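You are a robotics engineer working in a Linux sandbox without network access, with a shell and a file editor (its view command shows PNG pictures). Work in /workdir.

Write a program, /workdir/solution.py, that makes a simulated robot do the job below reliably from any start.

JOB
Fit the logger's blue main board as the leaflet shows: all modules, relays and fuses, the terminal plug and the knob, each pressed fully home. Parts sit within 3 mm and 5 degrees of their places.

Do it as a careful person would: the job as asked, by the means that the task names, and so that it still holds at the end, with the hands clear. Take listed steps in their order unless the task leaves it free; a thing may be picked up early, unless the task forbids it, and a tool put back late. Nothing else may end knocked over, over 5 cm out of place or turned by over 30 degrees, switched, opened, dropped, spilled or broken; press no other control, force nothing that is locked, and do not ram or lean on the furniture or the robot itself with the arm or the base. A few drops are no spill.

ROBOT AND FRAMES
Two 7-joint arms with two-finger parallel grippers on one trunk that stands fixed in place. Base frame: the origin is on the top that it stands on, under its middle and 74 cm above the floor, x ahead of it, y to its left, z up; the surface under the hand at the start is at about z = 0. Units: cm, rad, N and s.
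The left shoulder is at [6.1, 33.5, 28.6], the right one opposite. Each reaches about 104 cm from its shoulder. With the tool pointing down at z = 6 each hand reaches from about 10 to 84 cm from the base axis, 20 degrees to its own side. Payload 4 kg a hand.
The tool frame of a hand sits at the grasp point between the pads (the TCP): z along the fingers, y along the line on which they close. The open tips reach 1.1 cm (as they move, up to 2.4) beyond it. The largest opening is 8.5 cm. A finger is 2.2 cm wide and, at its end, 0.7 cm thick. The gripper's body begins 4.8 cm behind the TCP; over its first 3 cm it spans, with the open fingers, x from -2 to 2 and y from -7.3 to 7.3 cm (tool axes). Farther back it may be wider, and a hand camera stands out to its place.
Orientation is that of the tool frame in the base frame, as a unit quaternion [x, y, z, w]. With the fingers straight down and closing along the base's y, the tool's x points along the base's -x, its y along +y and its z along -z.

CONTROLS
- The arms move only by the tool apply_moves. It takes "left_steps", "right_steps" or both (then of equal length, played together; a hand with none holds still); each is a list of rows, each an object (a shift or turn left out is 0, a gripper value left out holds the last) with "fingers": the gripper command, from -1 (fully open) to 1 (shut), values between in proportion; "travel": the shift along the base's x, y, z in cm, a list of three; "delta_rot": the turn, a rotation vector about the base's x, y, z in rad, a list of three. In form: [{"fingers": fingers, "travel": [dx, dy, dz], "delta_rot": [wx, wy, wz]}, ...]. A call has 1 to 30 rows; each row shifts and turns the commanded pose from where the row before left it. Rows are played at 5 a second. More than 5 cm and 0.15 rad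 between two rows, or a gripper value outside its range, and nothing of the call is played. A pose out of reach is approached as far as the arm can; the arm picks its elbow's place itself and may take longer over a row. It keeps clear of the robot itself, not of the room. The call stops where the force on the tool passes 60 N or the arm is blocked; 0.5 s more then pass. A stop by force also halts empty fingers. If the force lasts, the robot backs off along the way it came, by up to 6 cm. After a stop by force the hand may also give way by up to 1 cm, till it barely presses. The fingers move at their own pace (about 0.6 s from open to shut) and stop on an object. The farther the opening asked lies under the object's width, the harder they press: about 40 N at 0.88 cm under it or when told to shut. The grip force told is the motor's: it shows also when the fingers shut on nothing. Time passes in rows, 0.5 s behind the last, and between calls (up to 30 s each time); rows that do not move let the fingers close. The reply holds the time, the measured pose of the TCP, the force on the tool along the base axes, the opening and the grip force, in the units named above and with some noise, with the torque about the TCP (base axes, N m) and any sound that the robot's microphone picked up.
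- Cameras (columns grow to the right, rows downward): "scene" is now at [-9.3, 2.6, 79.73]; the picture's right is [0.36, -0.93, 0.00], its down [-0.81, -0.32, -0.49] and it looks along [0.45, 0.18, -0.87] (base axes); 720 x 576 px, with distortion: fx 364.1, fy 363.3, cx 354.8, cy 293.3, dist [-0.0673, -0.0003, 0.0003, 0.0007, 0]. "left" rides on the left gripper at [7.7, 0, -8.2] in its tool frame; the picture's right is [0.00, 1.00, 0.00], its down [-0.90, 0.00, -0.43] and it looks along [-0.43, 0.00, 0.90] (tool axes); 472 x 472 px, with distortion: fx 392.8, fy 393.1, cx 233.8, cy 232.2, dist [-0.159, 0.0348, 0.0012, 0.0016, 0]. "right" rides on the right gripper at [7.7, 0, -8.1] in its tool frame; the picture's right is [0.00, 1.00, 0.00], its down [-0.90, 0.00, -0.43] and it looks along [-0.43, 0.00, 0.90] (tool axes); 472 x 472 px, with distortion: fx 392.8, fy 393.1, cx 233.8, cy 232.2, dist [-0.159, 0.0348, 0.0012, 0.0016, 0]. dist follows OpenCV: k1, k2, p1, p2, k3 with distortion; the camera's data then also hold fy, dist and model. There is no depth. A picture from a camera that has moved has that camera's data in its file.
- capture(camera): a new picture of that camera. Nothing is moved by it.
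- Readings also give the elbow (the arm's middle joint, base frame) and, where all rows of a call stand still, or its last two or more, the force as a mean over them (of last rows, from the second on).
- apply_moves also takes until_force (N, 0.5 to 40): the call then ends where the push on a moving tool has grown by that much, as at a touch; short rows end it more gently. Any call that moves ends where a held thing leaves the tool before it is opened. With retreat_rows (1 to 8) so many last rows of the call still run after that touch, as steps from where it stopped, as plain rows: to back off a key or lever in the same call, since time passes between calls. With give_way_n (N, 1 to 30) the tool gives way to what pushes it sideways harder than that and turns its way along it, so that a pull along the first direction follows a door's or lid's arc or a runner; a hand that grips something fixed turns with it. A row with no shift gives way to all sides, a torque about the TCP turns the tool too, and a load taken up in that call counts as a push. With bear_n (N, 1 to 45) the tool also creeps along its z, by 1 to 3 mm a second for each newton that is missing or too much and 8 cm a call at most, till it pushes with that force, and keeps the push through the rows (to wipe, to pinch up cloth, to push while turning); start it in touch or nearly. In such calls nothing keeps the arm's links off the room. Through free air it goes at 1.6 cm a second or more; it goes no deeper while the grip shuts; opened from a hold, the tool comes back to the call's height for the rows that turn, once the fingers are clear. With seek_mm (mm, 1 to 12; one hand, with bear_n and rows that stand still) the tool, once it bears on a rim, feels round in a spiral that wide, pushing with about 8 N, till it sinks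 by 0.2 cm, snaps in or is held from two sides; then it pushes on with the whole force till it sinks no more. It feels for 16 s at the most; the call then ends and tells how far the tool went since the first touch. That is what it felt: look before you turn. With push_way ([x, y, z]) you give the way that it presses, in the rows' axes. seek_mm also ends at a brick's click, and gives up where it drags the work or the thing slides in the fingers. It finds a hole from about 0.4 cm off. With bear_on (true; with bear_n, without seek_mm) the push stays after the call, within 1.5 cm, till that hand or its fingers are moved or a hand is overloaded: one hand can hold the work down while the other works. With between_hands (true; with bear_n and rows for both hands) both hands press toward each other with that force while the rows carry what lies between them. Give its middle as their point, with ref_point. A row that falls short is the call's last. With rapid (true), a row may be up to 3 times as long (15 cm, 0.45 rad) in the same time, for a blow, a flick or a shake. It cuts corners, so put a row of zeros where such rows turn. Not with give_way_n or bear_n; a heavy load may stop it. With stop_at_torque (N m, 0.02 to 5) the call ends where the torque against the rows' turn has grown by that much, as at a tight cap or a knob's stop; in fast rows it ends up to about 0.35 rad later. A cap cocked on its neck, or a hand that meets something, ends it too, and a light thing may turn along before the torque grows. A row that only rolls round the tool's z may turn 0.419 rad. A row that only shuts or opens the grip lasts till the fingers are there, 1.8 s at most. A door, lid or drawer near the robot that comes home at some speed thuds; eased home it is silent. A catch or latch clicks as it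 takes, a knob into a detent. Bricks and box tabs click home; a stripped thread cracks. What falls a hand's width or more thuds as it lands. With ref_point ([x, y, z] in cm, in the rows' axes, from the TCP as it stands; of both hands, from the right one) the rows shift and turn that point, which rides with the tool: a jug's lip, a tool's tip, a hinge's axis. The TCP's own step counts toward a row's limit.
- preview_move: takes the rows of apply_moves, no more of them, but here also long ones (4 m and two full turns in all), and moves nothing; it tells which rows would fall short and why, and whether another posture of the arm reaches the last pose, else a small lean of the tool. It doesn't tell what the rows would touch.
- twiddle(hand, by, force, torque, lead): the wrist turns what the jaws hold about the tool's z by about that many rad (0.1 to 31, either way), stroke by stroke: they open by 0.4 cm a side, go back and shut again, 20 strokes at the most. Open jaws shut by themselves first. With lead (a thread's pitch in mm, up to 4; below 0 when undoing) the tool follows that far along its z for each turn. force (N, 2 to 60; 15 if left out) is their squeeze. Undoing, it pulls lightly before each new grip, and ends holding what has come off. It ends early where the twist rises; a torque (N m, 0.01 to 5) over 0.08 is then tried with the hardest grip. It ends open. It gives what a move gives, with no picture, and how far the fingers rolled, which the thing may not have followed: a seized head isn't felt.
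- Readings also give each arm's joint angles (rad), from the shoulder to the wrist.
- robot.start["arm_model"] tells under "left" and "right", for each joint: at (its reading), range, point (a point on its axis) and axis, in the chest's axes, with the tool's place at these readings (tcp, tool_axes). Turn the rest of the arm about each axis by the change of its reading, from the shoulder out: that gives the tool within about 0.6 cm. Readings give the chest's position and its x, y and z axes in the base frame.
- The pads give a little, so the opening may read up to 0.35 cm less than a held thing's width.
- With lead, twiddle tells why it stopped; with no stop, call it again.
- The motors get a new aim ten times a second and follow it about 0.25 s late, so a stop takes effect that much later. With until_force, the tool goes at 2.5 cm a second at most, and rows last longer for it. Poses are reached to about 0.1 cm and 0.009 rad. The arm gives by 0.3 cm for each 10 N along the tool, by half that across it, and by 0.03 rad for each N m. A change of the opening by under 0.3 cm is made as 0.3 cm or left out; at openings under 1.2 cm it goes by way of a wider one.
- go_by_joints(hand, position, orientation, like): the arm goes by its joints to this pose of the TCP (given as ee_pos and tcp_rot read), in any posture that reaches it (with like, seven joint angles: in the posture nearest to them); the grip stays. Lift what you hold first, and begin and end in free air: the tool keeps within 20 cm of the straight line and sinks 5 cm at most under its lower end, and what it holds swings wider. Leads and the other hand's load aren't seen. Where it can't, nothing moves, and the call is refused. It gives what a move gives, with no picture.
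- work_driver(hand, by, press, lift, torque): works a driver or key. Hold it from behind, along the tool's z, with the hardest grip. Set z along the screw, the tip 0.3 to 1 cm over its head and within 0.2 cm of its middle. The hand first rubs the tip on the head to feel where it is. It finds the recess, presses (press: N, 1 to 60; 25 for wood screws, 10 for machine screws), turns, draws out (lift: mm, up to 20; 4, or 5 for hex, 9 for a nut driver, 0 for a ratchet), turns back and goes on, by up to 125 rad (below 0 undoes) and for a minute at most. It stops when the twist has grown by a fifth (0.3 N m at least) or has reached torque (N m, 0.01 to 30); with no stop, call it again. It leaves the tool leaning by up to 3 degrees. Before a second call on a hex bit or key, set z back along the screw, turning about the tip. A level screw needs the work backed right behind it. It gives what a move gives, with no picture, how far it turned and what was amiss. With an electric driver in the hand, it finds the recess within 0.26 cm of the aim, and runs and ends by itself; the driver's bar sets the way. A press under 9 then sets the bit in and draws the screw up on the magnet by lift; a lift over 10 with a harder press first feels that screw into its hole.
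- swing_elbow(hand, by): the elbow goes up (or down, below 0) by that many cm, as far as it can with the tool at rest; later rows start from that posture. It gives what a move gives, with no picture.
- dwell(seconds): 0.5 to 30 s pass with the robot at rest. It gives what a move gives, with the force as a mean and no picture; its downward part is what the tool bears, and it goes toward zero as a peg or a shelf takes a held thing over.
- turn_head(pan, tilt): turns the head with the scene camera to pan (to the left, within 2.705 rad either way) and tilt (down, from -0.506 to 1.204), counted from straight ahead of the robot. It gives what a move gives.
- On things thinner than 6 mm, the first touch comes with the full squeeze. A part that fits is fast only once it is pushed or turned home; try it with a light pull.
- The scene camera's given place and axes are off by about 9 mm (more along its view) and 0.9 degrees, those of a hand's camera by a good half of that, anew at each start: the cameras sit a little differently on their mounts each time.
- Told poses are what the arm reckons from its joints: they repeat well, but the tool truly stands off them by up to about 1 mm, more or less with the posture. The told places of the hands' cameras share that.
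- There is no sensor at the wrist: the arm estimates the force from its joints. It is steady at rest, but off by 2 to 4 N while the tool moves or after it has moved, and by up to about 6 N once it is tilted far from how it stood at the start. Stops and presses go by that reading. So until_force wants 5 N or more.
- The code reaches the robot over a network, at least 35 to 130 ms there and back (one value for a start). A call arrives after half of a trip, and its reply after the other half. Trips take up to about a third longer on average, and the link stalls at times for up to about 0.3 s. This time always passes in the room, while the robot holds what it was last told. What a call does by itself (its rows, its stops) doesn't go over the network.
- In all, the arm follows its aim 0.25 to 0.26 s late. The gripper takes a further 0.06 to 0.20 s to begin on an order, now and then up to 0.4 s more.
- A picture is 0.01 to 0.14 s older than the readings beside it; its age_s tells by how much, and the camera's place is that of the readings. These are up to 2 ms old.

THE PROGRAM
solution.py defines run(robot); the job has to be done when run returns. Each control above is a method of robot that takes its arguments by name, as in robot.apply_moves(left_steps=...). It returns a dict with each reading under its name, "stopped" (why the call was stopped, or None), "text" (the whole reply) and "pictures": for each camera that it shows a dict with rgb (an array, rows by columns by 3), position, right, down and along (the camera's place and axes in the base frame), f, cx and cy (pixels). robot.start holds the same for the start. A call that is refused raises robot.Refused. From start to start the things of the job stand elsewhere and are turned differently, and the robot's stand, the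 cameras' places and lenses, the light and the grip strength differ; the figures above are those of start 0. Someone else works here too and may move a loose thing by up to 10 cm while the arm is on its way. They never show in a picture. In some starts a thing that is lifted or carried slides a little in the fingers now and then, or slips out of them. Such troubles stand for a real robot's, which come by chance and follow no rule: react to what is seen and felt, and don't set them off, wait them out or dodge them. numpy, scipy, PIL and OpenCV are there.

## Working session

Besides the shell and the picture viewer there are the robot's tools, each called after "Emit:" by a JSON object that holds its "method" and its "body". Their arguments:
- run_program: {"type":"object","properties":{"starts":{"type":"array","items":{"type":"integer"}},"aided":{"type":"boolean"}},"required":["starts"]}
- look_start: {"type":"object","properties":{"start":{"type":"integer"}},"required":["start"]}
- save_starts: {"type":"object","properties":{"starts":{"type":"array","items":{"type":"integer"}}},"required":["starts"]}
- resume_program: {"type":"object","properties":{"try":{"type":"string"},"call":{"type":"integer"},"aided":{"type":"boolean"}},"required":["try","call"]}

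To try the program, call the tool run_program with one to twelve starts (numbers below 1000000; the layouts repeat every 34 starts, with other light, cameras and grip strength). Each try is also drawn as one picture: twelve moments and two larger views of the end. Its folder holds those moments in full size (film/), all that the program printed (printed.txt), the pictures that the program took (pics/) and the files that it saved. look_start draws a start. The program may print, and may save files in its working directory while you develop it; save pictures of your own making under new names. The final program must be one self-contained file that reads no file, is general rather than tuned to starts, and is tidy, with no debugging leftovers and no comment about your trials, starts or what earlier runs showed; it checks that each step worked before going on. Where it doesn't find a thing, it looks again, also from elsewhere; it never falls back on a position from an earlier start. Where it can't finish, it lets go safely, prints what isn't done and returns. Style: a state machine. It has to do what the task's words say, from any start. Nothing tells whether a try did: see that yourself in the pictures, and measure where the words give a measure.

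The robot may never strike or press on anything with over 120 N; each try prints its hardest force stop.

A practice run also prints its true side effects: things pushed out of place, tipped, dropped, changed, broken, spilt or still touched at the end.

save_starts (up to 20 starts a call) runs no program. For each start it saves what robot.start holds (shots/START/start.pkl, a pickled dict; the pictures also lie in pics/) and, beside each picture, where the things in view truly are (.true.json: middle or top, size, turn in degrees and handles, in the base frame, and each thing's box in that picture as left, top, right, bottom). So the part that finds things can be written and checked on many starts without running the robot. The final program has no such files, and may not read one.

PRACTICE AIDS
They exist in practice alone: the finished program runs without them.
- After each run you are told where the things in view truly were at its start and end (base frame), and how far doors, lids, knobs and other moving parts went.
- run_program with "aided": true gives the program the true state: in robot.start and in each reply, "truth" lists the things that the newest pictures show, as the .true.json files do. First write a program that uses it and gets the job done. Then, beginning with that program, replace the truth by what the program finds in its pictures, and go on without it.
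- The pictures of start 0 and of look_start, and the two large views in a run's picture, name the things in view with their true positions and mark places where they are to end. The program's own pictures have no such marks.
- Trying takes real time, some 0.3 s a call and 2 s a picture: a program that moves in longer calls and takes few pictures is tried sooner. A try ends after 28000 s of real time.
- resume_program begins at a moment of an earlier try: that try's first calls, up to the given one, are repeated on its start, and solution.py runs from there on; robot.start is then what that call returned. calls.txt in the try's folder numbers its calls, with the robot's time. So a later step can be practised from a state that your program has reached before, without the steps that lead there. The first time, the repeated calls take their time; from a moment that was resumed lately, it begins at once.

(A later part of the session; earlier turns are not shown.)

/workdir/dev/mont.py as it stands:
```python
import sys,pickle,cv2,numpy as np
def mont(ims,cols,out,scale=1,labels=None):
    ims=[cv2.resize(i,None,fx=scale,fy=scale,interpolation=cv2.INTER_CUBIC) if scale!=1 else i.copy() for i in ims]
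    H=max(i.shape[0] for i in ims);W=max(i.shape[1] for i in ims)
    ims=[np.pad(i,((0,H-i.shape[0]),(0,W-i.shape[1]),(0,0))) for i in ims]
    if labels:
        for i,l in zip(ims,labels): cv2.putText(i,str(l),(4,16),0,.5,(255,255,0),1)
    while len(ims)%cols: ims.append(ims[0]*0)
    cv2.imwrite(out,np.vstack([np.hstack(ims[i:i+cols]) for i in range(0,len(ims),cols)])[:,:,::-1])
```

```bash
cd /workdir && cat src/35_search.py; cat dev/pics.py
```

```text
# ---------------------------------------------------------------------------- finding things by colour and shape

CODE_LOW, CODE_STEP, CODE_SHAPE = np.array([-1.7, -1.9, 2.0]), np.array([0.045, 0.045, 0.125]), (84, 80, 32)
TELLING = 3.0
BOX_RIM = np.array([p for p in itertools.product((-1, -0.5, 0, 0.5, 1), repeat=3) if np.sum(np.abs(p) == 1) >= 2])


def colour_codes(rgb):
    """Cells of a table over two hues and the brightness."""
    red, green, blue = np.moveaxis(np.maximum(rgb, 0) + 8, -1, 0)
    place = np.log(np.stack([red / green, blue / green, (red + green + blue) / 3], -1))
    cells = np.rint((place - CODE_LOW) / CODE_STEP).astype(int)
    return np.ravel_multi_index(tuple(np.moveaxis(cells, -1, 0)), CODE_SHAPE, mode="clip")


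@lru_cache(None)
def misfit_table(paint):
    """How badly each colour suits a paint that may lie in shade, catch light from the mat or shine."""
    if PAINTS[paint] == "mat":
        looks = [(0.5, 1.5, [0], [0], 0.0), (0.25, 2.0, [0, 6], [0, 0.5], 0.7), (0.04, 0.25, [0], [0, 0.5, 1], 2.0)]
    else:
        brightest = 2.3 if PAINTS[paint] == "steel" else 1.35
        looks = [(0.3, brightest, [0, 5, 10], [0, 0.5], 0.0), (0.1, 2.3, [0, 10, 20, 35], [0, 0.5, 1], 1.5)]
    if PAINTS[paint] in GLOSSY_PAINTS:
        looks.append((0.7, 1.35, [40, 50, 60, 75, 90, 110, 140], [0], 2.0))
    mirrored = PALETTE[PAINTS.index("board")] if PAINTS[paint] == "mirror" else PALETTE[paint]
    colours = np.unique(np.linspace(PALETTE[paint], mirrored, 20), axis=0)
    table = np.full(CODE_SHAPE, 6.0, np.float32)
    for darkest, brightest, hazes, tints, rarity in looks:
        free = np.ones(CODE_SHAPE, bool)
        shades = np.geomspace(darkest, brightest, 60)[:, None, None] * colours
        for haze, tint in itertools.product(hazes, tints):
            free.flat[colour_codes(shades * (1 - tint * np.array([0.16, 0, 0.18])) + haze)] = False
        table = np.minimum(table, 0.5 * distance_transform_edt(free, 0.5) ** 2 + rarity)
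    return table.astype(np.float32).ravel()


def paint_boxes(image, picture, boxes, values):
    """Draws boxes in their order."""
    rims = boxes.middle[:, None] + (BOX_RIM * boxes.half[:, None]) @ boxes.axes.transpose(0, 2, 1)
    for pixels, value in zip(picture.project(rims), np.broadcast_to(values, len(boxes))):
        pixels = pixels[pixels[:, 0] > -999]
        if len(pixels) > 2:
            cv2.fillConvexPoly(image, cv2.convexHull(np.rint(pixels * 8).astype(np.int32)), int(value), shift=3)


def paint_balls(image, picture, balls, value):
    for ball in balls:
        way = ball[:3] - picture.eye
        if np.linalg.norm(way) > 1.05 * ball[3] and unit(way) @ picture.pose[:3, 2] > 0.2:
            ring = np.array([level(angle) for angle in np.arange(12) * np.pi / 6]) @ lifting(unit(way))
            pixels = picture.project(ball[:3] + ring * ball[3] * 1.1)
            cv2.fillConvexPoly(image, cv2.convexHull(np.rint(pixels[pixels[:, 0] > -999]).astype(np.int32)), value)


def lookup(picture, image, points):
    """An image's values where points show in the picture, and 0 for points outside it."""
    pixels = np.rint(picture.project(points)).astype(int)
    column, row = np.moveaxis(np.clip(pixels, 0, picture.size - 1), -1, 0)
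    return image[row, column] * picture.inside(pixels)


def widened(mask, pixels):
    return cv2.dilate(mask.astype(np.uint8), np.ones((2 * int(pixels) + 1,) * 2, np.uint8)) > 0


class Evidence:
    """Pixel by pixel, how much better a paint explains a picture than the mat and the known things do."""

    def __init__(self, picture, seen, known=()):
        self.picture, self.seen, self.codes, self.maps = picture, seen, colour_codes(picture.smooth), {}
        labels = np.zeros(seen.shape, np.uint8)
        if known:
            boxes = Boxes.join(thing.kind.model.boxes.moved(thing.place) for thing in known)
            paints = np.concatenate([thing.kind.model.paints for thing in known])
            order = np.argsort(boxes.corners()[:, :, 2].max(1), kind="stable")
            paint_boxes(labels, picture, boxes[order], paints[order])
        self.backdrop = np.full(seen.shape, 6.0, np.float32)
        for paint in np.unique(labels):
            there = widened(labels == paint, 2 + 0.15 * picture.scale(picture.on_plane(picture.centre)[0]))
            self.backdrop[there] = np.minimum(self.backdrop[there], misfit_table(paint)[self.codes[there]])
        self.strange = np.clip(self.backdrop - 2.5, 0, TELLING) * seen

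    def of(self, paint):
        if paint not in self.maps:
            self.maps[paint] = np.clip(self.backdrop - misfit_table(paint)[self.codes], -TELLING, TELLING) * self.seen
        return self.maps[paint]

    def of_any(self, paints):
        return np.max([self.of(paint) for paint in paints], axis=0).clip(0)

    def seeds(self, kind, height, count, least=0.5):
        """Where the colours of a kind gather: points at a height."""
        picture = self.picture
        blur = 0.3 * kind.model.radius * picture.scale(picture.on_plane(picture.centre, height)[0])
        heat = cv2.GaussianBlur(self.of_any(kind.telling), (0, 0), max(blur, 1.0))
        for _ in range(count):
            _, top, _, pixel = cv2.minMaxLoc(heat)
            if top < least:
                return
            cv2.circle(heat, pixel, int(3.5 * blur) + 2, 0, -1)
            yield picture.on_plane(np.array(pixel, float), height)[0]

    def judge(self, kind, place):
        """The evidence that a thing at this place explains (cm2), and how well it fills its outline and no more."""
        model, picture = kind.model, self.picture
        middle = carry(place, model.middle)
        scale = picture.scale(middle)
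        reach = 1.3 * (model.radius + 0.7) * scale
        step = max(1, int(reach / 45))
        steps = np.arange(-reach, reach, step)
        pixels = np.rint(picture.project(middle) + np.stack(np.meshgrid(steps, steps), -1)).astype(int)
        paints = model.hits(place, picture.eye, picture.rays(pixels))[0].reshape(pixels.shape[:2])
        at = tuple(np.moveaxis(np.clip(pixels, 0, picture.size - 1)[..., ::-1], -1, 0))
        inside, seen = paints >= 0, picture.inside(pixels) & self.seen[at]
        if not (inside & seen).any():
            return Verdict(0.0, -1.0, 0.0)
        gain = sum(self.of(paint)[at][seen & (paints == paint)].sum() for paint in model.palette)
        ring = widened(inside, 0.6 * scale / step + 2) & ~widened(inside, 0.15 * scale / step + 1)
        spill = np.where(seen, self.strange[at], 0.5)[ring].mean()
        return Verdict(gain * (step / scale) ** 2, (gain / (inside & seen).sum() - 2 * spill) / TELLING,
                       seen[inside].mean())


@dataclass
class Verdict:
    gain: float
    quality: float
    in_view: float


class Patch:
    """The evidence round a point on a coarse grid, against which a model is tried in many rotations."""

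    def __init__(self, evidence, model, point, cells, slack):
        self.picture, self.model, self.point = evidence.picture, model, point
        self.step = max(1.0, model.radius * self.picture.scale(point) / cells)
        self.centre, self.paints = self.picture.project(point), model.palette
        self.rays = self.picture.rays(self.grid(int(1.25 * cells)))
        self.shifts = self.grid(slack).reshape(-1, 2)
        area, side = self.grid(int(1.25 * cells) + slack).astype(np.float32), 2 * int(1.25 * cells) + 1
        maps = np.stack([cv2.remap(cv2.blur(evidence.of(paint), (int(self.step / 2) * 2 + 1,) * 2), area, None,
                                   cv2.INTER_LINEAR) for paint in self.paints], -1)
        self.windows = sliding_window_view(maps, (side, side), (0, 1)).reshape(len(self.shifts), -1)

    def grid(self, count):
        steps = np.arange(-count, count + 1) * self.step
        return self.centre + np.stack(np.meshgrid(steps, steps), -1)

    def match(self, rotations):
        """For each rotation the best score and the ray on which the model's middle then lies."""
        places = [self.model.placed(rotation, self.point) for rotation in rotations]
        stencils = [(self.model.hits(place, self.picture.eye, self.rays)[0] == self.paints[:, None]).ravel()
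                    for place in places]
        scores = np.array(stencils, np.float32) @ self.windows.T * (self.step / self.picture.scale(self.point)) ** 2
        return scores.max(1), unit(self.picture.rays(self.shifts[scores.argmax(1)]))


def crossing(eyes, rays):
    """The point nearest to several lines of sight."""
    across = np.eye(3) - rays[:, :, None] * rays[:, None]
    return np.linalg.solve(across.sum(0), np.einsum("nij,nj->i", across, eyes))


def guesses(views, kind, ups, point, count):
    """Likely poses near a point: lying on the table if there is one view, anywhere if there are more."""
    model, eyes = kind.model, np.array([view.picture.eye for view in views])

    def best(patches, rotations):
        scores, rays = zip(*(patch.match(rotations) for patch in patches))
        scores, rays = np.sum(scores, 0), np.array(rays)
        for index in np.argsort(-scores):
            if len(views) > 1:
                yield model.placed(rotations[index], crossing(eyes, rays[:, index]))
            else:
                height, ray = carry(model.laid(rotations[index], 0, 0), model.middle)[2], rays[0, index]
                yield model.laid(rotations[index], *(eyes[0] + ray * (height - eyes[0, 2]) / ray[2])[:2])

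    rotations = [turn(EZ * yaw) @ lifting(up) for up in ups for yaw in np.arange(20) * np.pi / 10]
    chosen = []
    for place in best([Patch(view, model, point, 11, 9) for view in views], rotations):
        if all(np.sum((place @ twin * other)[:3, :3]) < 2.7 for other in chosen for twin in kind.twins):
            chosen.append(place)
        if len(chosen) == count:
            break
    axes = np.eye(3) if len(views) > 1 else [EZ]
    for place in chosen:
        for angle in (0.13, 0.08, 0.04) if len(views) > 1 else (0.11, 0.04):
            patches = [Patch(view, model, carry(place, model.middle), 18, 4) for view in views]
            place = next(best(patches, [turn(np.dot(signs, axes) * angle) @ place[:3, :3]
                                        for signs in itertools.product((0, -1, 1), repeat=len(axes))]))
        yield place


ON_TABLE = looseness(np.eye(4), (0.5, 0.5, 0.01), (0.001, 0.001, 0.2))
ANYWHERE = looseness(np.eye(4), (0.4, 0.4, 0.4), (0.2, 0.2, 0.2))
ALL_SIDES = np.array([level(2.4 * k) * np.sqrt(1 - z * z) + z * EZ for k, z in enumerate(np.linspace(-0.98, 0.98, 50))])


@dataclass
class Sighting:
    kind: Kind
    fit: Fit
    gain: float
    quality: float

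    @property
    def place(self):
        return self.fit.place

    @property
    def merit(self):
        return self.gain * (0.5 + self.fit.support) + 0.05 * self.fit.surplus(0.4)

    @property
    def score(self):
        """How well colours and edges agree with the model, up to 1."""
        return min((self.quality + self.fit.support) / 2, self.quality + 0.25)


def examine(views, kind, place, prior, reach=0.25, backdrop="mat"):
    """Fits a kind of thing near a place and judges the outcome."""
    pictures = [view.picture for view in views]
    widest = max(3.0, reach * pictures[0].scale(place[:3, 3]))
    fit = fit_pose(pictures, kind.model, place, prior, (widest, 0.6 * widest + 0.8, 2.5, 2), backdrop)
    verdicts = [view.judge(kind, fit.place) for view in views]
    if kind.model.solid.moved(fit.place).bottom() < -0.7 and kind is not BOARD_KIND:
        return Sighting(kind, fit, 0.0, -1.0)
    whole = max(verdict.in_view for verdict in verdicts) > 0.6
    quality = np.average([verdict.quality for verdict in verdicts], weights=[v.in_view + 1e-6 for v in verdicts])
    return Sighting(kind, fit, sum(verdict.gain for verdict in verdicts), quality if whole else -1.0)


def search(views, kind, point, prior, reach=0.25):
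    """The best sighting of a kind near a point, resting on the table (one view) or in any pose (more views)."""
    ups, count = (kind.sides, 4) if len(views) == 1 else ([*kind.sides, *ALL_SIDES], 6)
    found = [examine(views, kind, place, prior, reach) for place in guesses(views, kind, ups, point, count)]
    return max(found, key=lambda seen: seen.merit)


def fit_gripped(picture, model, tool, place):
    """Fits a part that the pads have just closed on; returns its pose and the model as this picture shows it."""
    prior = looseness(tool, (0.03, 0.1, 0.03), (0.02, 0.003, 0.02))
    prior[2, 2] += 0.02 ** -2
    fit = fit_pose([picture], model, place, prior, (7, 5, 3, 2), None)
    return fit, model.as_seen(measure_edges(picture, model, fit.place, 3, None))


def fit_held(picture, model, tool, place):
    """Follows a part between the pads: where it was, unless the picture agrees clearly better with a slide."""
    def fit(start, spread, swing, reaches):
        prior = looseness(tool, (spread, 0.1, spread), (0.01, swing, 0.01))
        return fit_pose([picture], model, start, prior, reaches, None)

    near = fit(place, 0.015, 0.003, (5, 3, 2))
    if near.support > 0.85 or len(model.points) < 40:
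        return near
    middle = carry(place, model.middle)
    across = np.cross(unit(middle - picture.eye), tool[:3, 1])
    starts = [nudge(np.r_[across * shift, tool[:3, 1] * swing], middle) @ place
              for shift in np.linspace(-0.8, 0.8, 9) for swing in (-0.15, 0, 0.15)]
    rough = sorted((fit(start, 0.2, 0.05, (5, 3)) for start in starts), key=lambda found: -found.count)
    far = max((fit(found.place, 0.2, 0.05, (3, 2, 2)) for found in rough[:4]), key=lambda found: found.count)
    return far if far.support > max(near.support + 0.15, 0.55) and far.count > near.count else near


def fit_watched(pictures, model, own_model, tool, place):
    """Fits a part between the pads in the hand's own picture, which leaves its distance open, and one from the side."""
    middle, prior = carry(place, model.middle), looseness(tool, (0.2, 0.1, 0.2), (0.01, 0.07, 0.01))
    along = unit(middle - pictures[0].eye)
    starts = [nudge(np.r_[along * shift, tool[:3, 1] * swing], middle) @ place
              for shift in (0, -0.3, 0.3, -0.6, 0.6) for swing in (0, -0.17, 0.17)]

    def merit(fit):
        return fit.surplus(0.6) - 8 * np.linalg.norm(difference(fit.place, place, middle) * (1, 1, 1, 4, 4, 4))

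    return max((fit_pose(pictures, model, start, prior, (5, 3, 2, 2), None, own_model) for start in starts), key=merit)


def differing(model, places, eye, cells=48):
    """Points round a model, the area that each stands for, and the paints seen there for each of its places."""
    middle = carry(places[0], model.middle)
    steps = np.linspace(-model.radius, model.radius, cells)
    points = middle + np.stack(np.meshgrid(steps, steps, [0]), -1).reshape(-1, 3) @ lifting(unit(eye - middle))
    return points, (steps[1] - steps[0]) ** 2, [model.hits(place, eye, points - eye)[0] for place in places]


def telling_apart(kind, place, eye):
    """How different a thing and its double look from a point."""
    _, area, (own, other) = differing(kind.model, (place, place @ kind.double), eye)
    return area * np.linalg.norm(PALETTE[own.clip(0)] - PALETTE[other.clip(0)], axis=1).clip(0, 120).sum() / 120


def preference(view, kind, place):
    """How much better a view's colours suit a place than its double, where the two differ (cm2)."""
    picture = view.picture
    points, area, paints = differing(kind.model, (place, place @ kind.double), picture.eye, 120)
    telling = (paints[0] != paints[1]) & lookup(picture, view.seen, points) & picture.shows(points)
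    codes, backdrop = (lookup(picture, image, points[telling]) for image in (view.codes, view.backdrop))
    misfits = [np.array([misfit_table(paint)[code] if paint >= 0 else behind
                         for paint, code, behind in zip(shown[telling], codes, backdrop)]) for shown in paints]
    return area * np.clip(misfits[1] - misfits[0], -TELLING, TELLING).sum()


def solder_preference(view, kind, place):
    """The same for the upright display, from the lengths of its two rows of solder dots."""
    picture, (spacing, long, short), total = view.picture, KEYS["display"], 0.0
    along = np.arange(-3.3, 3.3, 0.04)
    zones = [np.abs(along) < short / 2 - 0.1, np.abs(np.abs(along) - (long + short) / 4) < (long - short) / 4 - 0.12,
             np.abs(along) > long / 2 + 0.25]
    for side in (1, -1):
        points = carry(place, [[(x, side * spacing + y, CARD_TOP + 0.03) for x in along] for y in (0, -0.07, 0.07)])
        free = kind.model.boxes.moved(place).entry(picture.eye, points[0] - picture.eye).min(1) > 1
        if (free & picture.shows(points[0])).mean() > 0.95:
            red = picture.sample(picture.project(points))[..., 0].max(0)
            dotted, doubtful, bare = (red[zone].mean() for zone in zones)
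            total += side * np.clip(doubtful - (dotted + bare) / 2, -abs(dotted - bare), abs(dotted - bare)) / 6
    return total


def lead_over_double(views, kind, place, double):
    """How much better the views suit a fitted place than its double, which is fitted too; 1 is a clear lead."""
    judge = solder_preference if kind is KINDS["display"] and place[2, 2] > 0.8 else preference
    return sum(judge(view, kind, place) - judge(view, kind, double) for view in views) / 2
"""pics.py RUN "range(a,b)" [scale cols]: montage of the pictures of these call numbers"""
import sys,glob,cv2,pickle,os;sys.path.insert(0,'/workdir/dev')
from mont import mont
import numpy as np
n=sys.argv[1];d=glob.glob('/workdir/runs/%03d_*'%int(n) if '_' not in str(n) else '/workdir/runs/%03d_start%s'%(int(n.split('_')[0]),n.split('_')[1]))[0];sel=eval(sys.argv[2]);f=open(d+'/log.pkl','rb');n=pickle.load(open(d+'/ck.pkl','rb'))[0];ims=[];lab=[]
while n<=max(sel):
    try: name,kw,o=pickle.load(f)
    except EOFError: break
    if name=='capture' and n in sel: ims.append(np.clip(o['pictures'][kw['camera']]['rgb']*1.15,0,255).astype(np.uint8));lab.append('%d %s'%(n,kw['camera']))
    n+=1
mont(ims,min(len(ims),int(sys.argv[4]) if len(sys.argv)>4 else 4),'/workdir/viz/a.png',float(sys.argv[3]) if len(sys.argv)>3 else .7,lab)
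```

```bash
cd /workdir && python3 dev/pics.py 27_11 "list(range(860,875))+list(range(918,928))+list(range(1401,1420))" 0.8 4
```

```text
(no output)
```

View /workdir/viz/a.png

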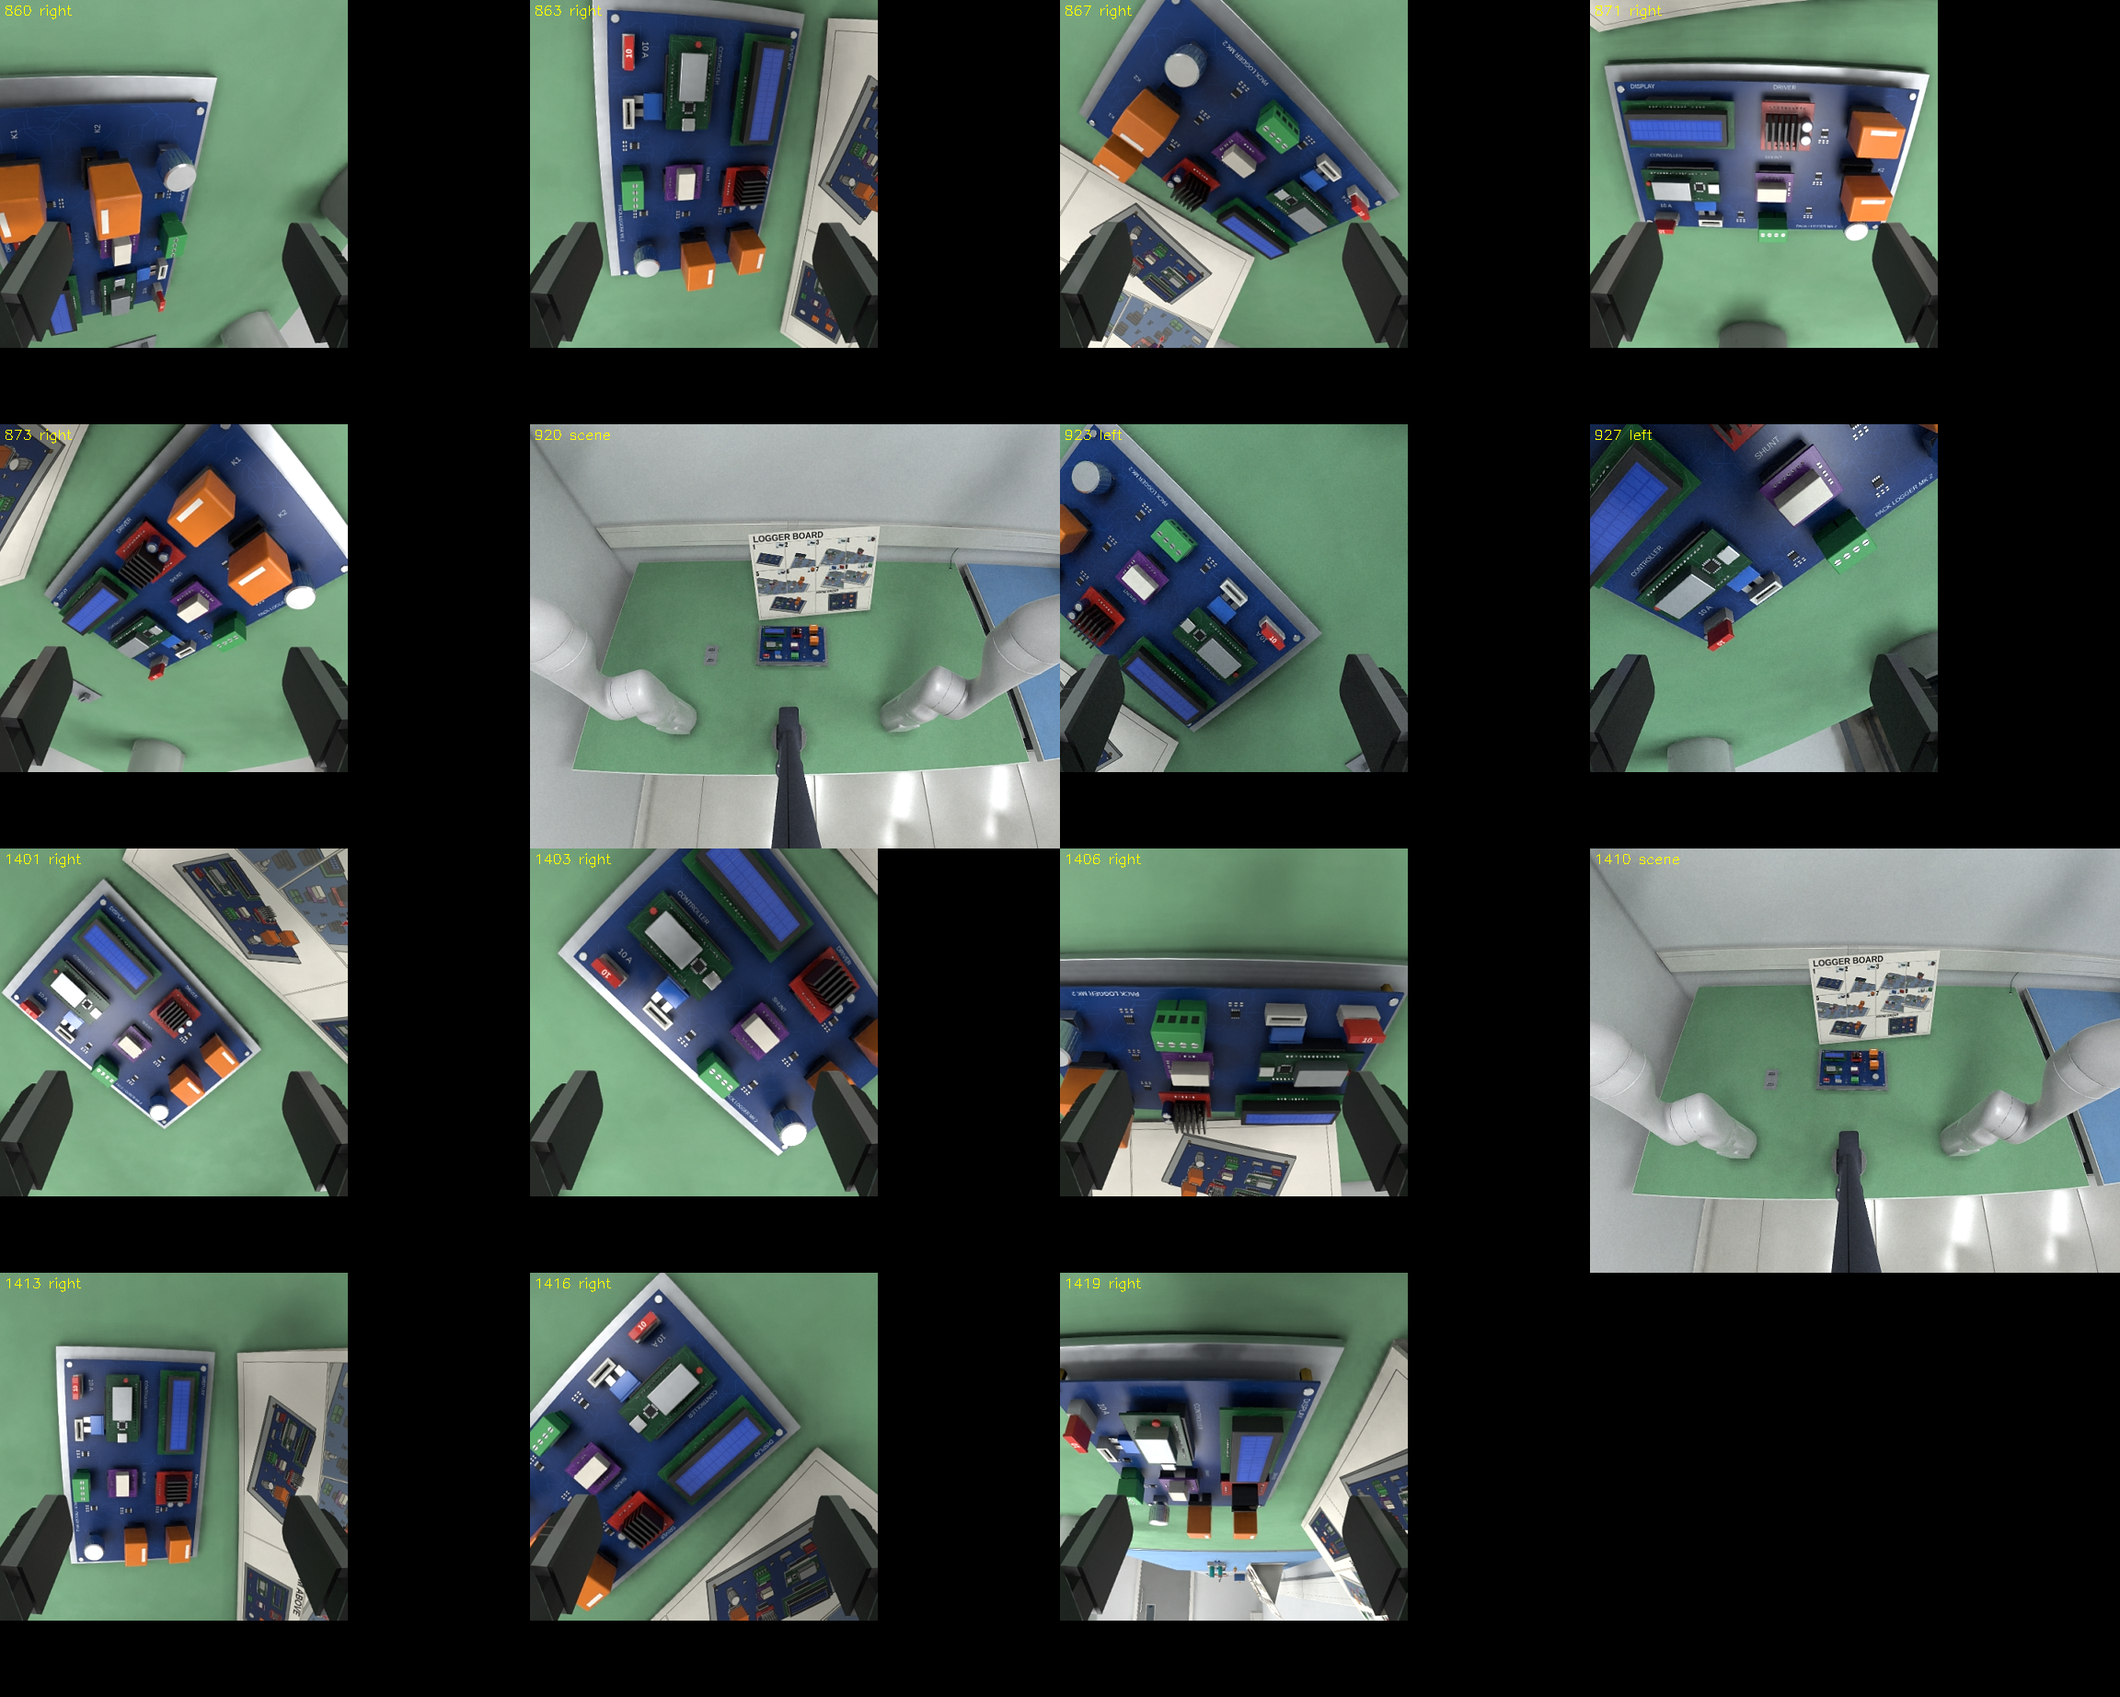

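```bash
cd /workdir; grep -n "step 2 " runs/026_start11/log.txt | head -40; awk '/\[overlook\] step 2 /{f=1} /\[overlook\] step 3 /{f=0} f' runs/026_start11/log.txt | cut -c1-200 | head -130
```

```text
122:[overlook] step 2 #213 pic 213 t 480 real 255 (robot 164)
123:[find] step 2 #216 pic 216 t 486 real 258 (robot 166)
124:[inspect] step 2 #216 pic 216 t 486 real 258 (robot 166)
127:[plan] step 2 #225 pic 225 t 509 real 267 (robot 172)
129:[approach] step 2 #226 pic 226 t 509 real 268 (robot 173)
131:[pick] step 2 #235 pic 232 t 530 real 274 (robot 178)
134:[carry] step 2 #238 pic 237 t 533 real 276 (robot 179)
135:[watch] step 2 #239 pic 237 t 535 real 277 (robot 180)
136:[line_up] step 2 #242 pic 237 t 546 real 283 (robot 185)
147:[insert] step 2 #248 pic 247 t 552 real 290 (robot 189)
150:[line_up] step 2 #249 pic 247 t 556 real 291 (robot 191)
162:[insert] step 2 #256 pic 255 t 562 real 299 (robot 195)
189:  !! SETBACK in insert step 2 #275: the part does not go into its socket
190:[recover] step 2 #275 pic 255 t 594 real 318 (robot 214)
191:[carry] step 2 #277 pic 277 t 596 real 319 (robot 215)
192:[set_down] step 2 #284 pic 277 t 616 real 328 (robot 223)
198:[inspect] step 2 #290 pic 285 t 627 real 332 (robot 227)
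201:[plan] step 2 #300 pic 300 t 652 real 348 (robot 234)
203:[approach] step 2 #301 pic 301 t 652 real 350 (robot 236)
205:[pick] step 2 #312 pic 309 t 680 real 357 (robot 242)
208:[carry] step 2 #315 pic 314 t 682 real 358 (robot 243)
209:[watch] step 2 #317 pic 314 t 686 real 360 (robot 245)
210:[line_up] step 2 #323 pic 314 t 701 real 367 (robot 251)
221:[insert] step 2 #329 pic 328 t 708 real 374 (robot 255)
225:[verify] step 2 #332 pic 328 t 716 real 378 (robot 259)
228:[next_step] step 2 #342 pic 342 t 740 real 386 (robot 265)
[overlook] step 2 #213 pic 213 t 480 real 255 (robot 164)
[find] step 2 #216 pic 216 t 486 real 258 (robot 166)
[inspect] step 2 #216 pic 216 t 486 real 258 (robot 166)
   measure driver (12.39 4.69 -0.10 y-42.8 t0.7) g50.7 q0.68 s0.81 n1071 sc0.75 lead 7.60 TRUE d[ 0.08  0.08 -0.16] y-43 t0 pic 225
   settle table (12.39 4.68 -0.07 y-42.8 t0.0)  TRUE d[ 0.09  0.08 -0.13] y-43 t0
[plan] step 2 #225 pic 225 t 509 real 267 (robot 172)
   plan right w2.20 0>0 board (34.90 -2.86 2.00 y-91.3 t0.0) cost 2.8
[approach] step 2 #226 pic 226 t 509 real 268 (robot 173)
   confirm True (12.39 4.74 -0.12 y-42.9 t0.0)  TRUE d[ 0.09  0.14 -0.18] y-43 t0 pic 232
[pick] step 2 #235 pic 232 t 530 real 274 (robot 178)
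     #236 shut w 2.21 F [-0.5, 0.5, 1.8]
   gripped [0.01 0.03 0.01 0.35 0.01 0.55] sup 0.57 n 317 marks 372 pic 237 TRUE d[ 0.1   0.14 -0.18] y-44/-44 t0/0
[carry] step 2 #238 pic 237 t 533 real 276 (robot 179)
[watch] step 2 #239 pic 237 t 535 real 277 (robot 180)
[line_up] step 2 #242 pic 237 t 546 real 283 (robot 185)
   held [ 0.02 -0.06  0.01  0.13 -0.04 -0.29] sup 0.93 n 324 pic 243 TRUE d[ 0.14  0.04 -0.15] y-91/-91 t1/0
   sight_board [ 0.08  0.01  0.01 -0.05 -0.17 -0.05] sup 0.78 n 764
   sight_board [ 0.06 -0.03  0.02 -0.19 -0.19  0.05] sup 0.74 n 1081
   watched [ 0.01 -0.   -0.01  0.01 -0.11 -0.04] sup 0.74 n 703 pic 244 TRUE d[ 0.14  0.04 -0.14] y-91/-91 t1/0
     #245 rel [ 0.01 -0.06  1.51 -0.05  0.19 -0.04] F [1.3, 2.2, 0.2] w 2.21 10N
   held [-0.02 -0.02 -0.02 -0.07 -0.   -0.04] sup 0.92 n 317 pic 246 TRUE d[ 0.13  0.08 -0.12] y-91/-91 t0/0
   sight_board [ 0.07 -0.02  0.02 -0.11 -0.24 -0.03] sup 0.71 n 444
   sight_board [ 0.06 -0.04  0.02 -0.23 -0.2   0.05] sup 0.74 n 998
   watched [ 0.01 -0.   -0.03  0.   -0.07 -0.  ] sup 0.73 n 702 pic 247 TRUE d[ 0.15  0.08 -0.09] y-91/-91 t0/0
     #248 rel [-0.05 -0.    0.99 -0.06  0.19 -0.02] F [0.8, 2.3, 1.1] w 2.21 7N
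[insert] step 2 #248 pic 247 t 552 real 290 (robot 189)
     #249 apply_moves STOP stopped in row 14 (right hand): FORCE
     #249 rel [-0.06  0.02  0.7  -0.06  0.19 -0.02] F [0.0, 1.2, 2.9] w 2.21 20N
[line_up] step 2 #249 pic 247 t 556 real 291 (robot 191)
     #250 rel [-0.01 -0.02  1.81 -0.06  0.19  0.1 ] F [0.7, 2.2, -1.2] w 2.21 
   held [ 0.02  0.01  0.01 -0.01 -0.03  0.06] sup 0.92 n 314 pic 251 TRUE d[ 0.19  0.08 -0.14] y-91/-91 t0/0
   sight_board [ 0.07 -0.   -0.01 -0.06 -0.23 -0.03] sup 0.74 n 479
   sight_board [ 0.05 -0.04  0.02 -0.23 -0.19  0.05] sup 0.75 n 1025
   watched [-0.01 -0.    0.03 -0.02 -0.43 -0.05] sup 0.71 n 668 pic 252 TRUE d[ 0.18  0.08 -0.17] y-91/-91 t0/1
     #253 rel [-0.02 -0.02  1.48 -0.12  0.17 -0.03] F [0.2, 1.4, 0.7] w 2.21 10N
   held [ 0.01 -0.05  0.01  0.08  0.03 -0.02] sup 0.94 n 319 pic 254 TRUE d[ 0.2   0.05 -0.09] y-91/-91 t1/0
   sight_board [ 0.07 -0.01 -0.02 -0.   -0.25 -0.02] sup 0.73 n 457
   sight_board [ 0.05 -0.04  0.02 -0.22 -0.2   0.05] sup 0.75 n 1013
   watched [-0.02  0.    0.04 -0.05  0.   -0.1 ] sup 0.73 n 704 pic 255 TRUE d[ 0.18  0.05 -0.13] y-91/-91 t1/0
     #256 rel [ 0.02  0.02  0.95 -0.15  0.21  0.08] F [-0.3, 1.2, 1.4] w 2.21 7N
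[insert] step 2 #256 pic 255 t 562 real 299 (robot 195)
     #257 apply_moves STOP stopped in row 15 (right hand): FORCE
     #257 rel [-0.07  0.    0.61 -0.15  0.21  0.08] F [0.1, 0.8, 3.8] w 2.21 20N
     #258 rel [-0.06  0.    0.89 -0.15  0.21  0.08] F [0.7, 1.5, -0.7] w 2.21 
     #259 rel [ 0.18 -0.    0.92 -0.15  0.21  0.08] F [0.7, 2.4, -1.1] w 2.21 
     #260 apply_moves STOP stopped in row 13 (right hand): FORCE
     #260 rel [ 0.17 -0.01  0.72 -0.37 -0.13  0.19] F [0.0, 1.1, 0.9] w 2.21 20N
     #261 rel [ 0.19  0.02  0.94  0.09 -0.13  0.08] F [0.2, 0.5, -1.2] w 2.21 
     #262 rel [-0.24  0.04  0.97  0.09 -0.24  0.19] F [-0.2, -0.3, -0.4] w 2.21 
     #263 apply_moves STOP stopped in row 12 (right hand): FORCE
     #263 rel [-0.25  0.02  0.71 -0.26 -0.13  0.19] F [-0.7, 0.0, 1.0] w 2.21 20N
     #264 rel [-0.23  0.01  1.04 -0.26 -0.13  0.19] F [-0.6, 0.6, -1.2] w 2.21 
     #265 rel [ 0.08  0.15  1.03 -0.26 -0.13  0.19] F [-1.0, 1.2, -0.4] w 2.21 
     #266 apply_moves STOP stopped in row 14 (right hand): FORCE
     #266 rel [ 0.07  0.02  0.7  -0.37 -0.25  0.3 ] F [-2.5, 1.5, 2.6] w 2.21 20N
     #267 rel [ 0.09  0.23  0.93 -0.26 -0.13  0.19] F [-0.6, 1.0, -1.4] w 2.21 
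     #268 rel [-0.1  -0.19  0.91 -0.26 -0.13  0.19] F [0.9, 1.1, -1.4] w 2.21 
     #269 apply_moves STOP stopped in row 12 (right hand): FORCE
     #269 rel [-0.1  -0.21  0.72 -0.03 -0.13 -0.15] F [0.0, 1.4, -0.1] w 2.21 20N
     #270 rel [-0.09 -0.2   0.96  0.09 -0.13 -0.15] F [0.2, 1.9, -1.8] w 2.21 
     #271 rel [-0.13  0.18  0.97  0.09 -0.13 -0.15] F [-0.6, 1.7, -1.1] w 2.21 
     #272 apply_moves STOP stopped in row 13 (right hand): FORCE
     #272 rel [-0.1   0.1   0.66  0.09 -0.24 -0.15] F [-0.5, 1.6, 1.1] w 2.21 20N
     #273 rel [-0.13  0.21  1.    0.09 -0.13 -0.15] F [-0.7, 1.5, -1.6] w 2.21 
     #274 rel [ 0.11 -0.25  0.98  0.09 -0.13 -0.15] F [0.7, 1.9, -1.1] w 2.21 
     #275 apply_moves STOP stopped in row 12 (right hand): FORCE
     #275 rel [ 0.08 -0.24  0.71  0.32 -0.35 -0.27] F [-0.1, 1.3, -0.4] w 2.21 20N
  !! SETBACK in insert step 2 #275: the part does not go into its socket
[recover] step 2 #275 pic 255 t 594 real 318 (robot 214)
[carry] step 2 #277 pic 277 t 596 real 319 (robot 215)
[set_down] step 2 #284 pic 277 t 616 real 328 (robot 223)
   held [ 0.01  0.12  0.02 -0.03 -0.02 -0.07] sup 0.93 n 341 pic 285 TRUE d[ 0.19  0.13 -0.08] y-45/-45 t0/0
     #286 rel [0.02 0.02 1.81 0.06 0.24 0.03] F [0.1, 1.5, -0.4] w 2.21 8N
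     #287 rel [0.02 0.03 0.36 0.06 0.24 0.03] F [0.4, 0.5, -0.1] w 2.21 8N
     #288 apply_moves STOP stopped in row 13 (right hand): FORCE
     #288 rel [ 0.02  0.06 -0.02  0.06  0.24  0.03] F [0.2, 0.9, 1.1] w 2.21 5N
[inspect] step 2 #290 pic 285 t 627 real 332 (robot 227)
   measure driver (48.05 22.99 -0.08 y-45.1 t0.4) g42.8 q0.60 s0.79 n955 sc0.70 lead 10.42 TRUE d[ 0.15  0.09 -0.14] y-45 t0 pic 300
   settle table (48.05 22.98 -0.06 y-45.1 t0.0)  TRUE d[ 0.15  0.08 -0.12] y-45 t0
[plan] step 2 #300 pic 300 t 652 real 348 (robot 234)
   plan left w2.00 0>0 board (34.90 -2.86 2.00 y-91.3 t0.0) cost 1.7
[approach] step 2 #301 pic 301 t 652 real 350 (robot 236)
   confirm True (47.98 22.98 -0.07 y-44.7 t0.0)  TRUE d[ 0.08  0.08 -0.13] y-45 t0 pic 309
[pick] step 2 #312 pic 309 t 680 real 357 (robot 242)
     #313 shut w 1.99 F [-0.5, -0.8, 0.4]
   gripped [ 0.    0.05 -0.   -0.11 -0.03  0.  ] sup 0.64 n 193 marks 220 pic 314 TRUE d[-0.05 -0.05 -0.12] y-45/-45 t0/0
[carry] step 2 #315 pic 314 t 682 real 358 (robot 243)
[watch] step 2 #317 pic 314 t 686 real 360 (robot 245)
[line_up] step 2 #323 pic 314 t 701 real 367 (robot 251)
   held [-0.05  0.   -0.04  0.03  0.14 -0.04] sup 0.93 n 205 pic 324 TRUE d[-0.03  0.04 -0.06] y-92/-91 t0/0
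   sight_board [ 0.06 -0.04  0.06 -0.04  0.06  0.14] sup 0.64 n 651
   sight_board [ 0.07  0.03  0.01 -0.2  -0.2   0.07] sup 0.65 n 952
   watched [-0.01 -0.01 -0.    0.14 -0.4   0.25] sup 0.77 n 389 pic 325 TRUE d[-0.02  0.05 -0.06] y-92/-92 t0/0
     #326 rel [-0.04 -0.01  1.45  0.08  0.27 -0.06] F [-0.6, 0.7, -0.1] w 1.99 10N
   held [-0.    0.02  0.01  0.05  0.05 -0.09] sup 0.95 n 210 pic 327 TRUE d[-0.06  0.02 -0.05] y-91/-91 t0/0
   sight_board [ 0.03 -0.08  0.06 -0.13  0.13  0.27] sup 0.64 n 345
   sight_board [ 0.07  0.03  0.02 -0.2  -0.18  0.11] sup 0.65 n 897
   watched [-0.02 -0.    0.03 -0.16  0.48 -0.01] sup 0.68 n 370 pic 328 TRUE d[-0.06  0.04 -0.09] y-91/-91 t0/0
     #329 rel [-0.06  0.04  0.98  0.05  0.17 -0.08] F [0.1, -0.3, -0.4] w 1.99 7N
[insert] step 2 #329 pic 328 t 708 real 374 (robot 255)
     #330 apply_moves STOP stopped in row 21 (left hand): FORCE
     #330 heard snap
     #330 rel [ 0.09 -0.12 -0.05  0.21 -0.15 -0.08] F [-2.1, 0.2, 0.8] w 1.99 20N
[verify] step 2 #332 pic 328 t 716 real 378 (robot 259)
   sight_board [ 0.08 -0.07 -0.01 -0.19 -0.2   0.09] sup 0.66 n 686
   height 2 -0.02 -0.02 g16.1 q0.15 s0.84 n475 sc0.40 | 0.36 g14.3 q0.08 s0.50 n283 sc0.29 | 0.73 g10.5 q-0.15 s0.38 n220 sc0.10 pic 342
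[next_step] step 2 #342 pic 342 t 740 real 386 (robot 265)
```

```bash
cd /workdir && awk '/\[overlook\] step 1 /{f=1} /\[overlook\] step 2 /{f=0} f' runs/026_start14/log.txt | cut -c1-200 | head -50; grep -n "controller" runs/026_start14/log.txt | head -5 | cut -c1-200
```

```text
[overlook] step 1 #149 pic 149 t 327 real 169 (robot 107)
[find] step 1 #153 pic 153 t 334 real 172 (robot 110)
[inspect] step 1 #179 pic 179 t 390 real 193 (robot 127)
   sight_board [ 0.01 -0.03  0.04 -0.02 -0.2   0.03] sup 0.81 n 599
   sight_board [ 0.03  0.02  0.03 -0.06 -0.05  0.04] sup 0.67 n 465
   measure controller (21.76 -6.20 -7.45 y-73.1 t81.6) g0.0 q-1.00 s0.27 n116 sc-0.75 lead 0.97 TRUE d[ 9.89 -9.49 -8.23] y-142 t0 pic 187
  !! SETBACK in inspect step 1 #187: it can't be made out
[recover] step 1 #187 pic 187 t 408 real 205 (robot 132)
[overlook] step 1 #187 pic 187 t 408 real 205 (robot 132)
   changes [[22.5, -7.0, 2.7], [21.5, -12.7, 2.7]] pic 192
[find] step 1 #192 pic 192 t 423 real 209 (robot 136)
   - relay (11.95 3.73 3.87 y38.1 t179.9) TRUE d[ 2.15 49.22  0.84] y-75 t90 pic 195
[inspect] step 1 #195 pic 195 t 429 real 217 (robot 138)
   sight_board [ 0.   -0.02  0.02  0.03 -0.11 -0.01] sup 0.77 n 741
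   sight_board [ 0.04 -0.02  0.05  0.04 -0.09  0.02] sup 0.72 n 458
   measure controller (18.88 -21.64 -6.30 y95.0 t100.0) g0.0 q-1.00 s0.09 n23 sc-0.75 lead 2.34 TRUE d[  8.66 -24.59  -7.36] y-142 t0 pic 203
  !! SETBACK in inspect step 1 #203: it can't be made out
[recover] step 1 #203 pic 203 t 452 real 228 (robot 144)
[overlook] step 1 #204 pic 203 t 457 real 229 (robot 145)
   changes [[22.5, -7.0, 2.7], [21.5, -12.7, 2.7]] pic 208
[find] step 1 #208 pic 208 t 465 real 232 (robot 147)
   + controller (11.02 3.15 0.00 y-142.2 t0.0) TRUE d[ 0.02 -0.15 -0.02] y-142 t0 pic 211
[inspect] step 1 #211 pic 211 t 471 real 240 (robot 149)
   measure controller (10.97 3.20 -0.17 y-142.2 t0.3) g58.3 q0.56 s0.75 n806 sc0.66 lead 19.35 TRUE d[-0.03 -0.11 -0.19] y-142 t0 pic 218
   settle table (10.97 3.16 -0.01 y-142.2 t0.0)  TRUE d[-0.03 -0.14 -0.04] y-142 t0
[plan] step 1 #218 pic 218 t 492 real 251 (robot 156)
   plan right w1.70 5l>5l board (26.09 -8.43 2.01 y-90.1 t0.0) cost 2.1
[approach] step 1 #219 pic 219 t 492 real 253 (robot 157)
   confirm True (10.98 3.25 -0.10 y-142.4 t0.0)  TRUE d[-0.02 -0.05 -0.12] y-142 t0 pic 226
[pick] step 1 #229 pic 226 t 515 real 259 (robot 162)
     #230 shut w 1.68 F [-1.8, 2.2, 1.4]
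   gripped [-0.02  0.03  0.01  0.19  0.02 -0.19] sup 0.71 n 142 marks 168 pic 231 TRUE d[-0.03 -0.06 -0.13] y-142/-142 t0/0
[carry] step 1 #232 pic 231 t 518 real 260 (robot 164)
[watch] step 1 #234 pic 231 t 523 real 262 (robot 166)
[line_up] step 1 #239 pic 231 t 537 real 270 (robot 171)
   held [-0.   -0.05 -0.   -0.13 -0.01  0.03] sup 0.98 n 164 pic 240 TRUE d[-0.06 -0.08 -0.1 ] y-90/-90 t0/0
   sight_board [ 0.04 -0.02 -0.01  0.06  0.    0.09] sup 0.77 n 380
   sight_board [ 0.12  0.04  0.04 -0.34 -0.18  0.06] sup 0.71 n 875
   watched [-0.01 -0.    0.01 -0.34 -0.07  0.09] sup 0.87 n 390 pic 241 TRUE d[-0.06 -0.09 -0.11] y-90/-90 t0/0
     #242 rel [ 0.05 -0.04  1.54  0.23  0.05 -0.16] F [-0.4, 0.6, 2.8] w 1.68 10N
   held [ 0.01 -0.01 -0.    0.18 -0.02 -0.25] sup 0.93 n 155 pic 243 TRUE d[ 0.   -0.11 -0.19] y-90/-90 t0/0
   sight_board [ 0.04 -0.04 -0.02  0.01  0.    0.08] sup 0.64 n 234
   sight_board [ 0.12  0.04  0.07 -0.06 -0.08  0.07] sup 0.68 n 724
   watched [ 0.   -0.   -0.    0.29  0.01  0.01] sup 0.81 n 339 pic 244 TRUE d[ 0.   -0.1  -0.19] y-90/-90 t0/0
     #245 rel [ 0.01 -0.05  1.03 -0.21  0.03  0.06] F [-1.6, 1.1, 2.6] w 1.68 7N
[insert] step 1 #245 pic 244 t 543 real 275 (robot 175)
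     #246 apply_moves STOP stopped in row 21 (right hand): FORCE
     #246 heard snap
     #246 rel [-0.05  0.03 -0.07 -0.21 -0.13  0.06] F [-0.7, 0.3, 2.7] w 1.68 20N
[verify] step 1 #248 pic 244 t 550 real 278 (robot 178)
67:   measure controller (21.76 -6.20 -7.45 y-73.1 t81.6) g0.0 q-1.00 s0.27 n116 sc-0.75 lead 0.97 TRUE d[ 9.89 -9.49 -8.23] y-142 t0 pic 187
77:   measure controller (18.88 -21.64 -6.30 y95.0 t100.0) g0.0 q-1.00 s0.09 n23 sc-0.75 lead 2.34 TRUE d[  8.66 -24.59  -7.36] y-142 t0 pic 203
83:   + controller (11.02 3.15 0.00 y-142.2 t0.0) TRUE d[ 0.02 -0.15 -0.02] y-142 t0 pic 211
85:   measure controller (10.97 3.20 -0.17 y-142.2 t0.3) g58.3 q0.56 s0.75 n806 sc0.66 lead 19.35 TRUE d[-0.03 -0.11 -0.19] y-142 t0 pic 218
```

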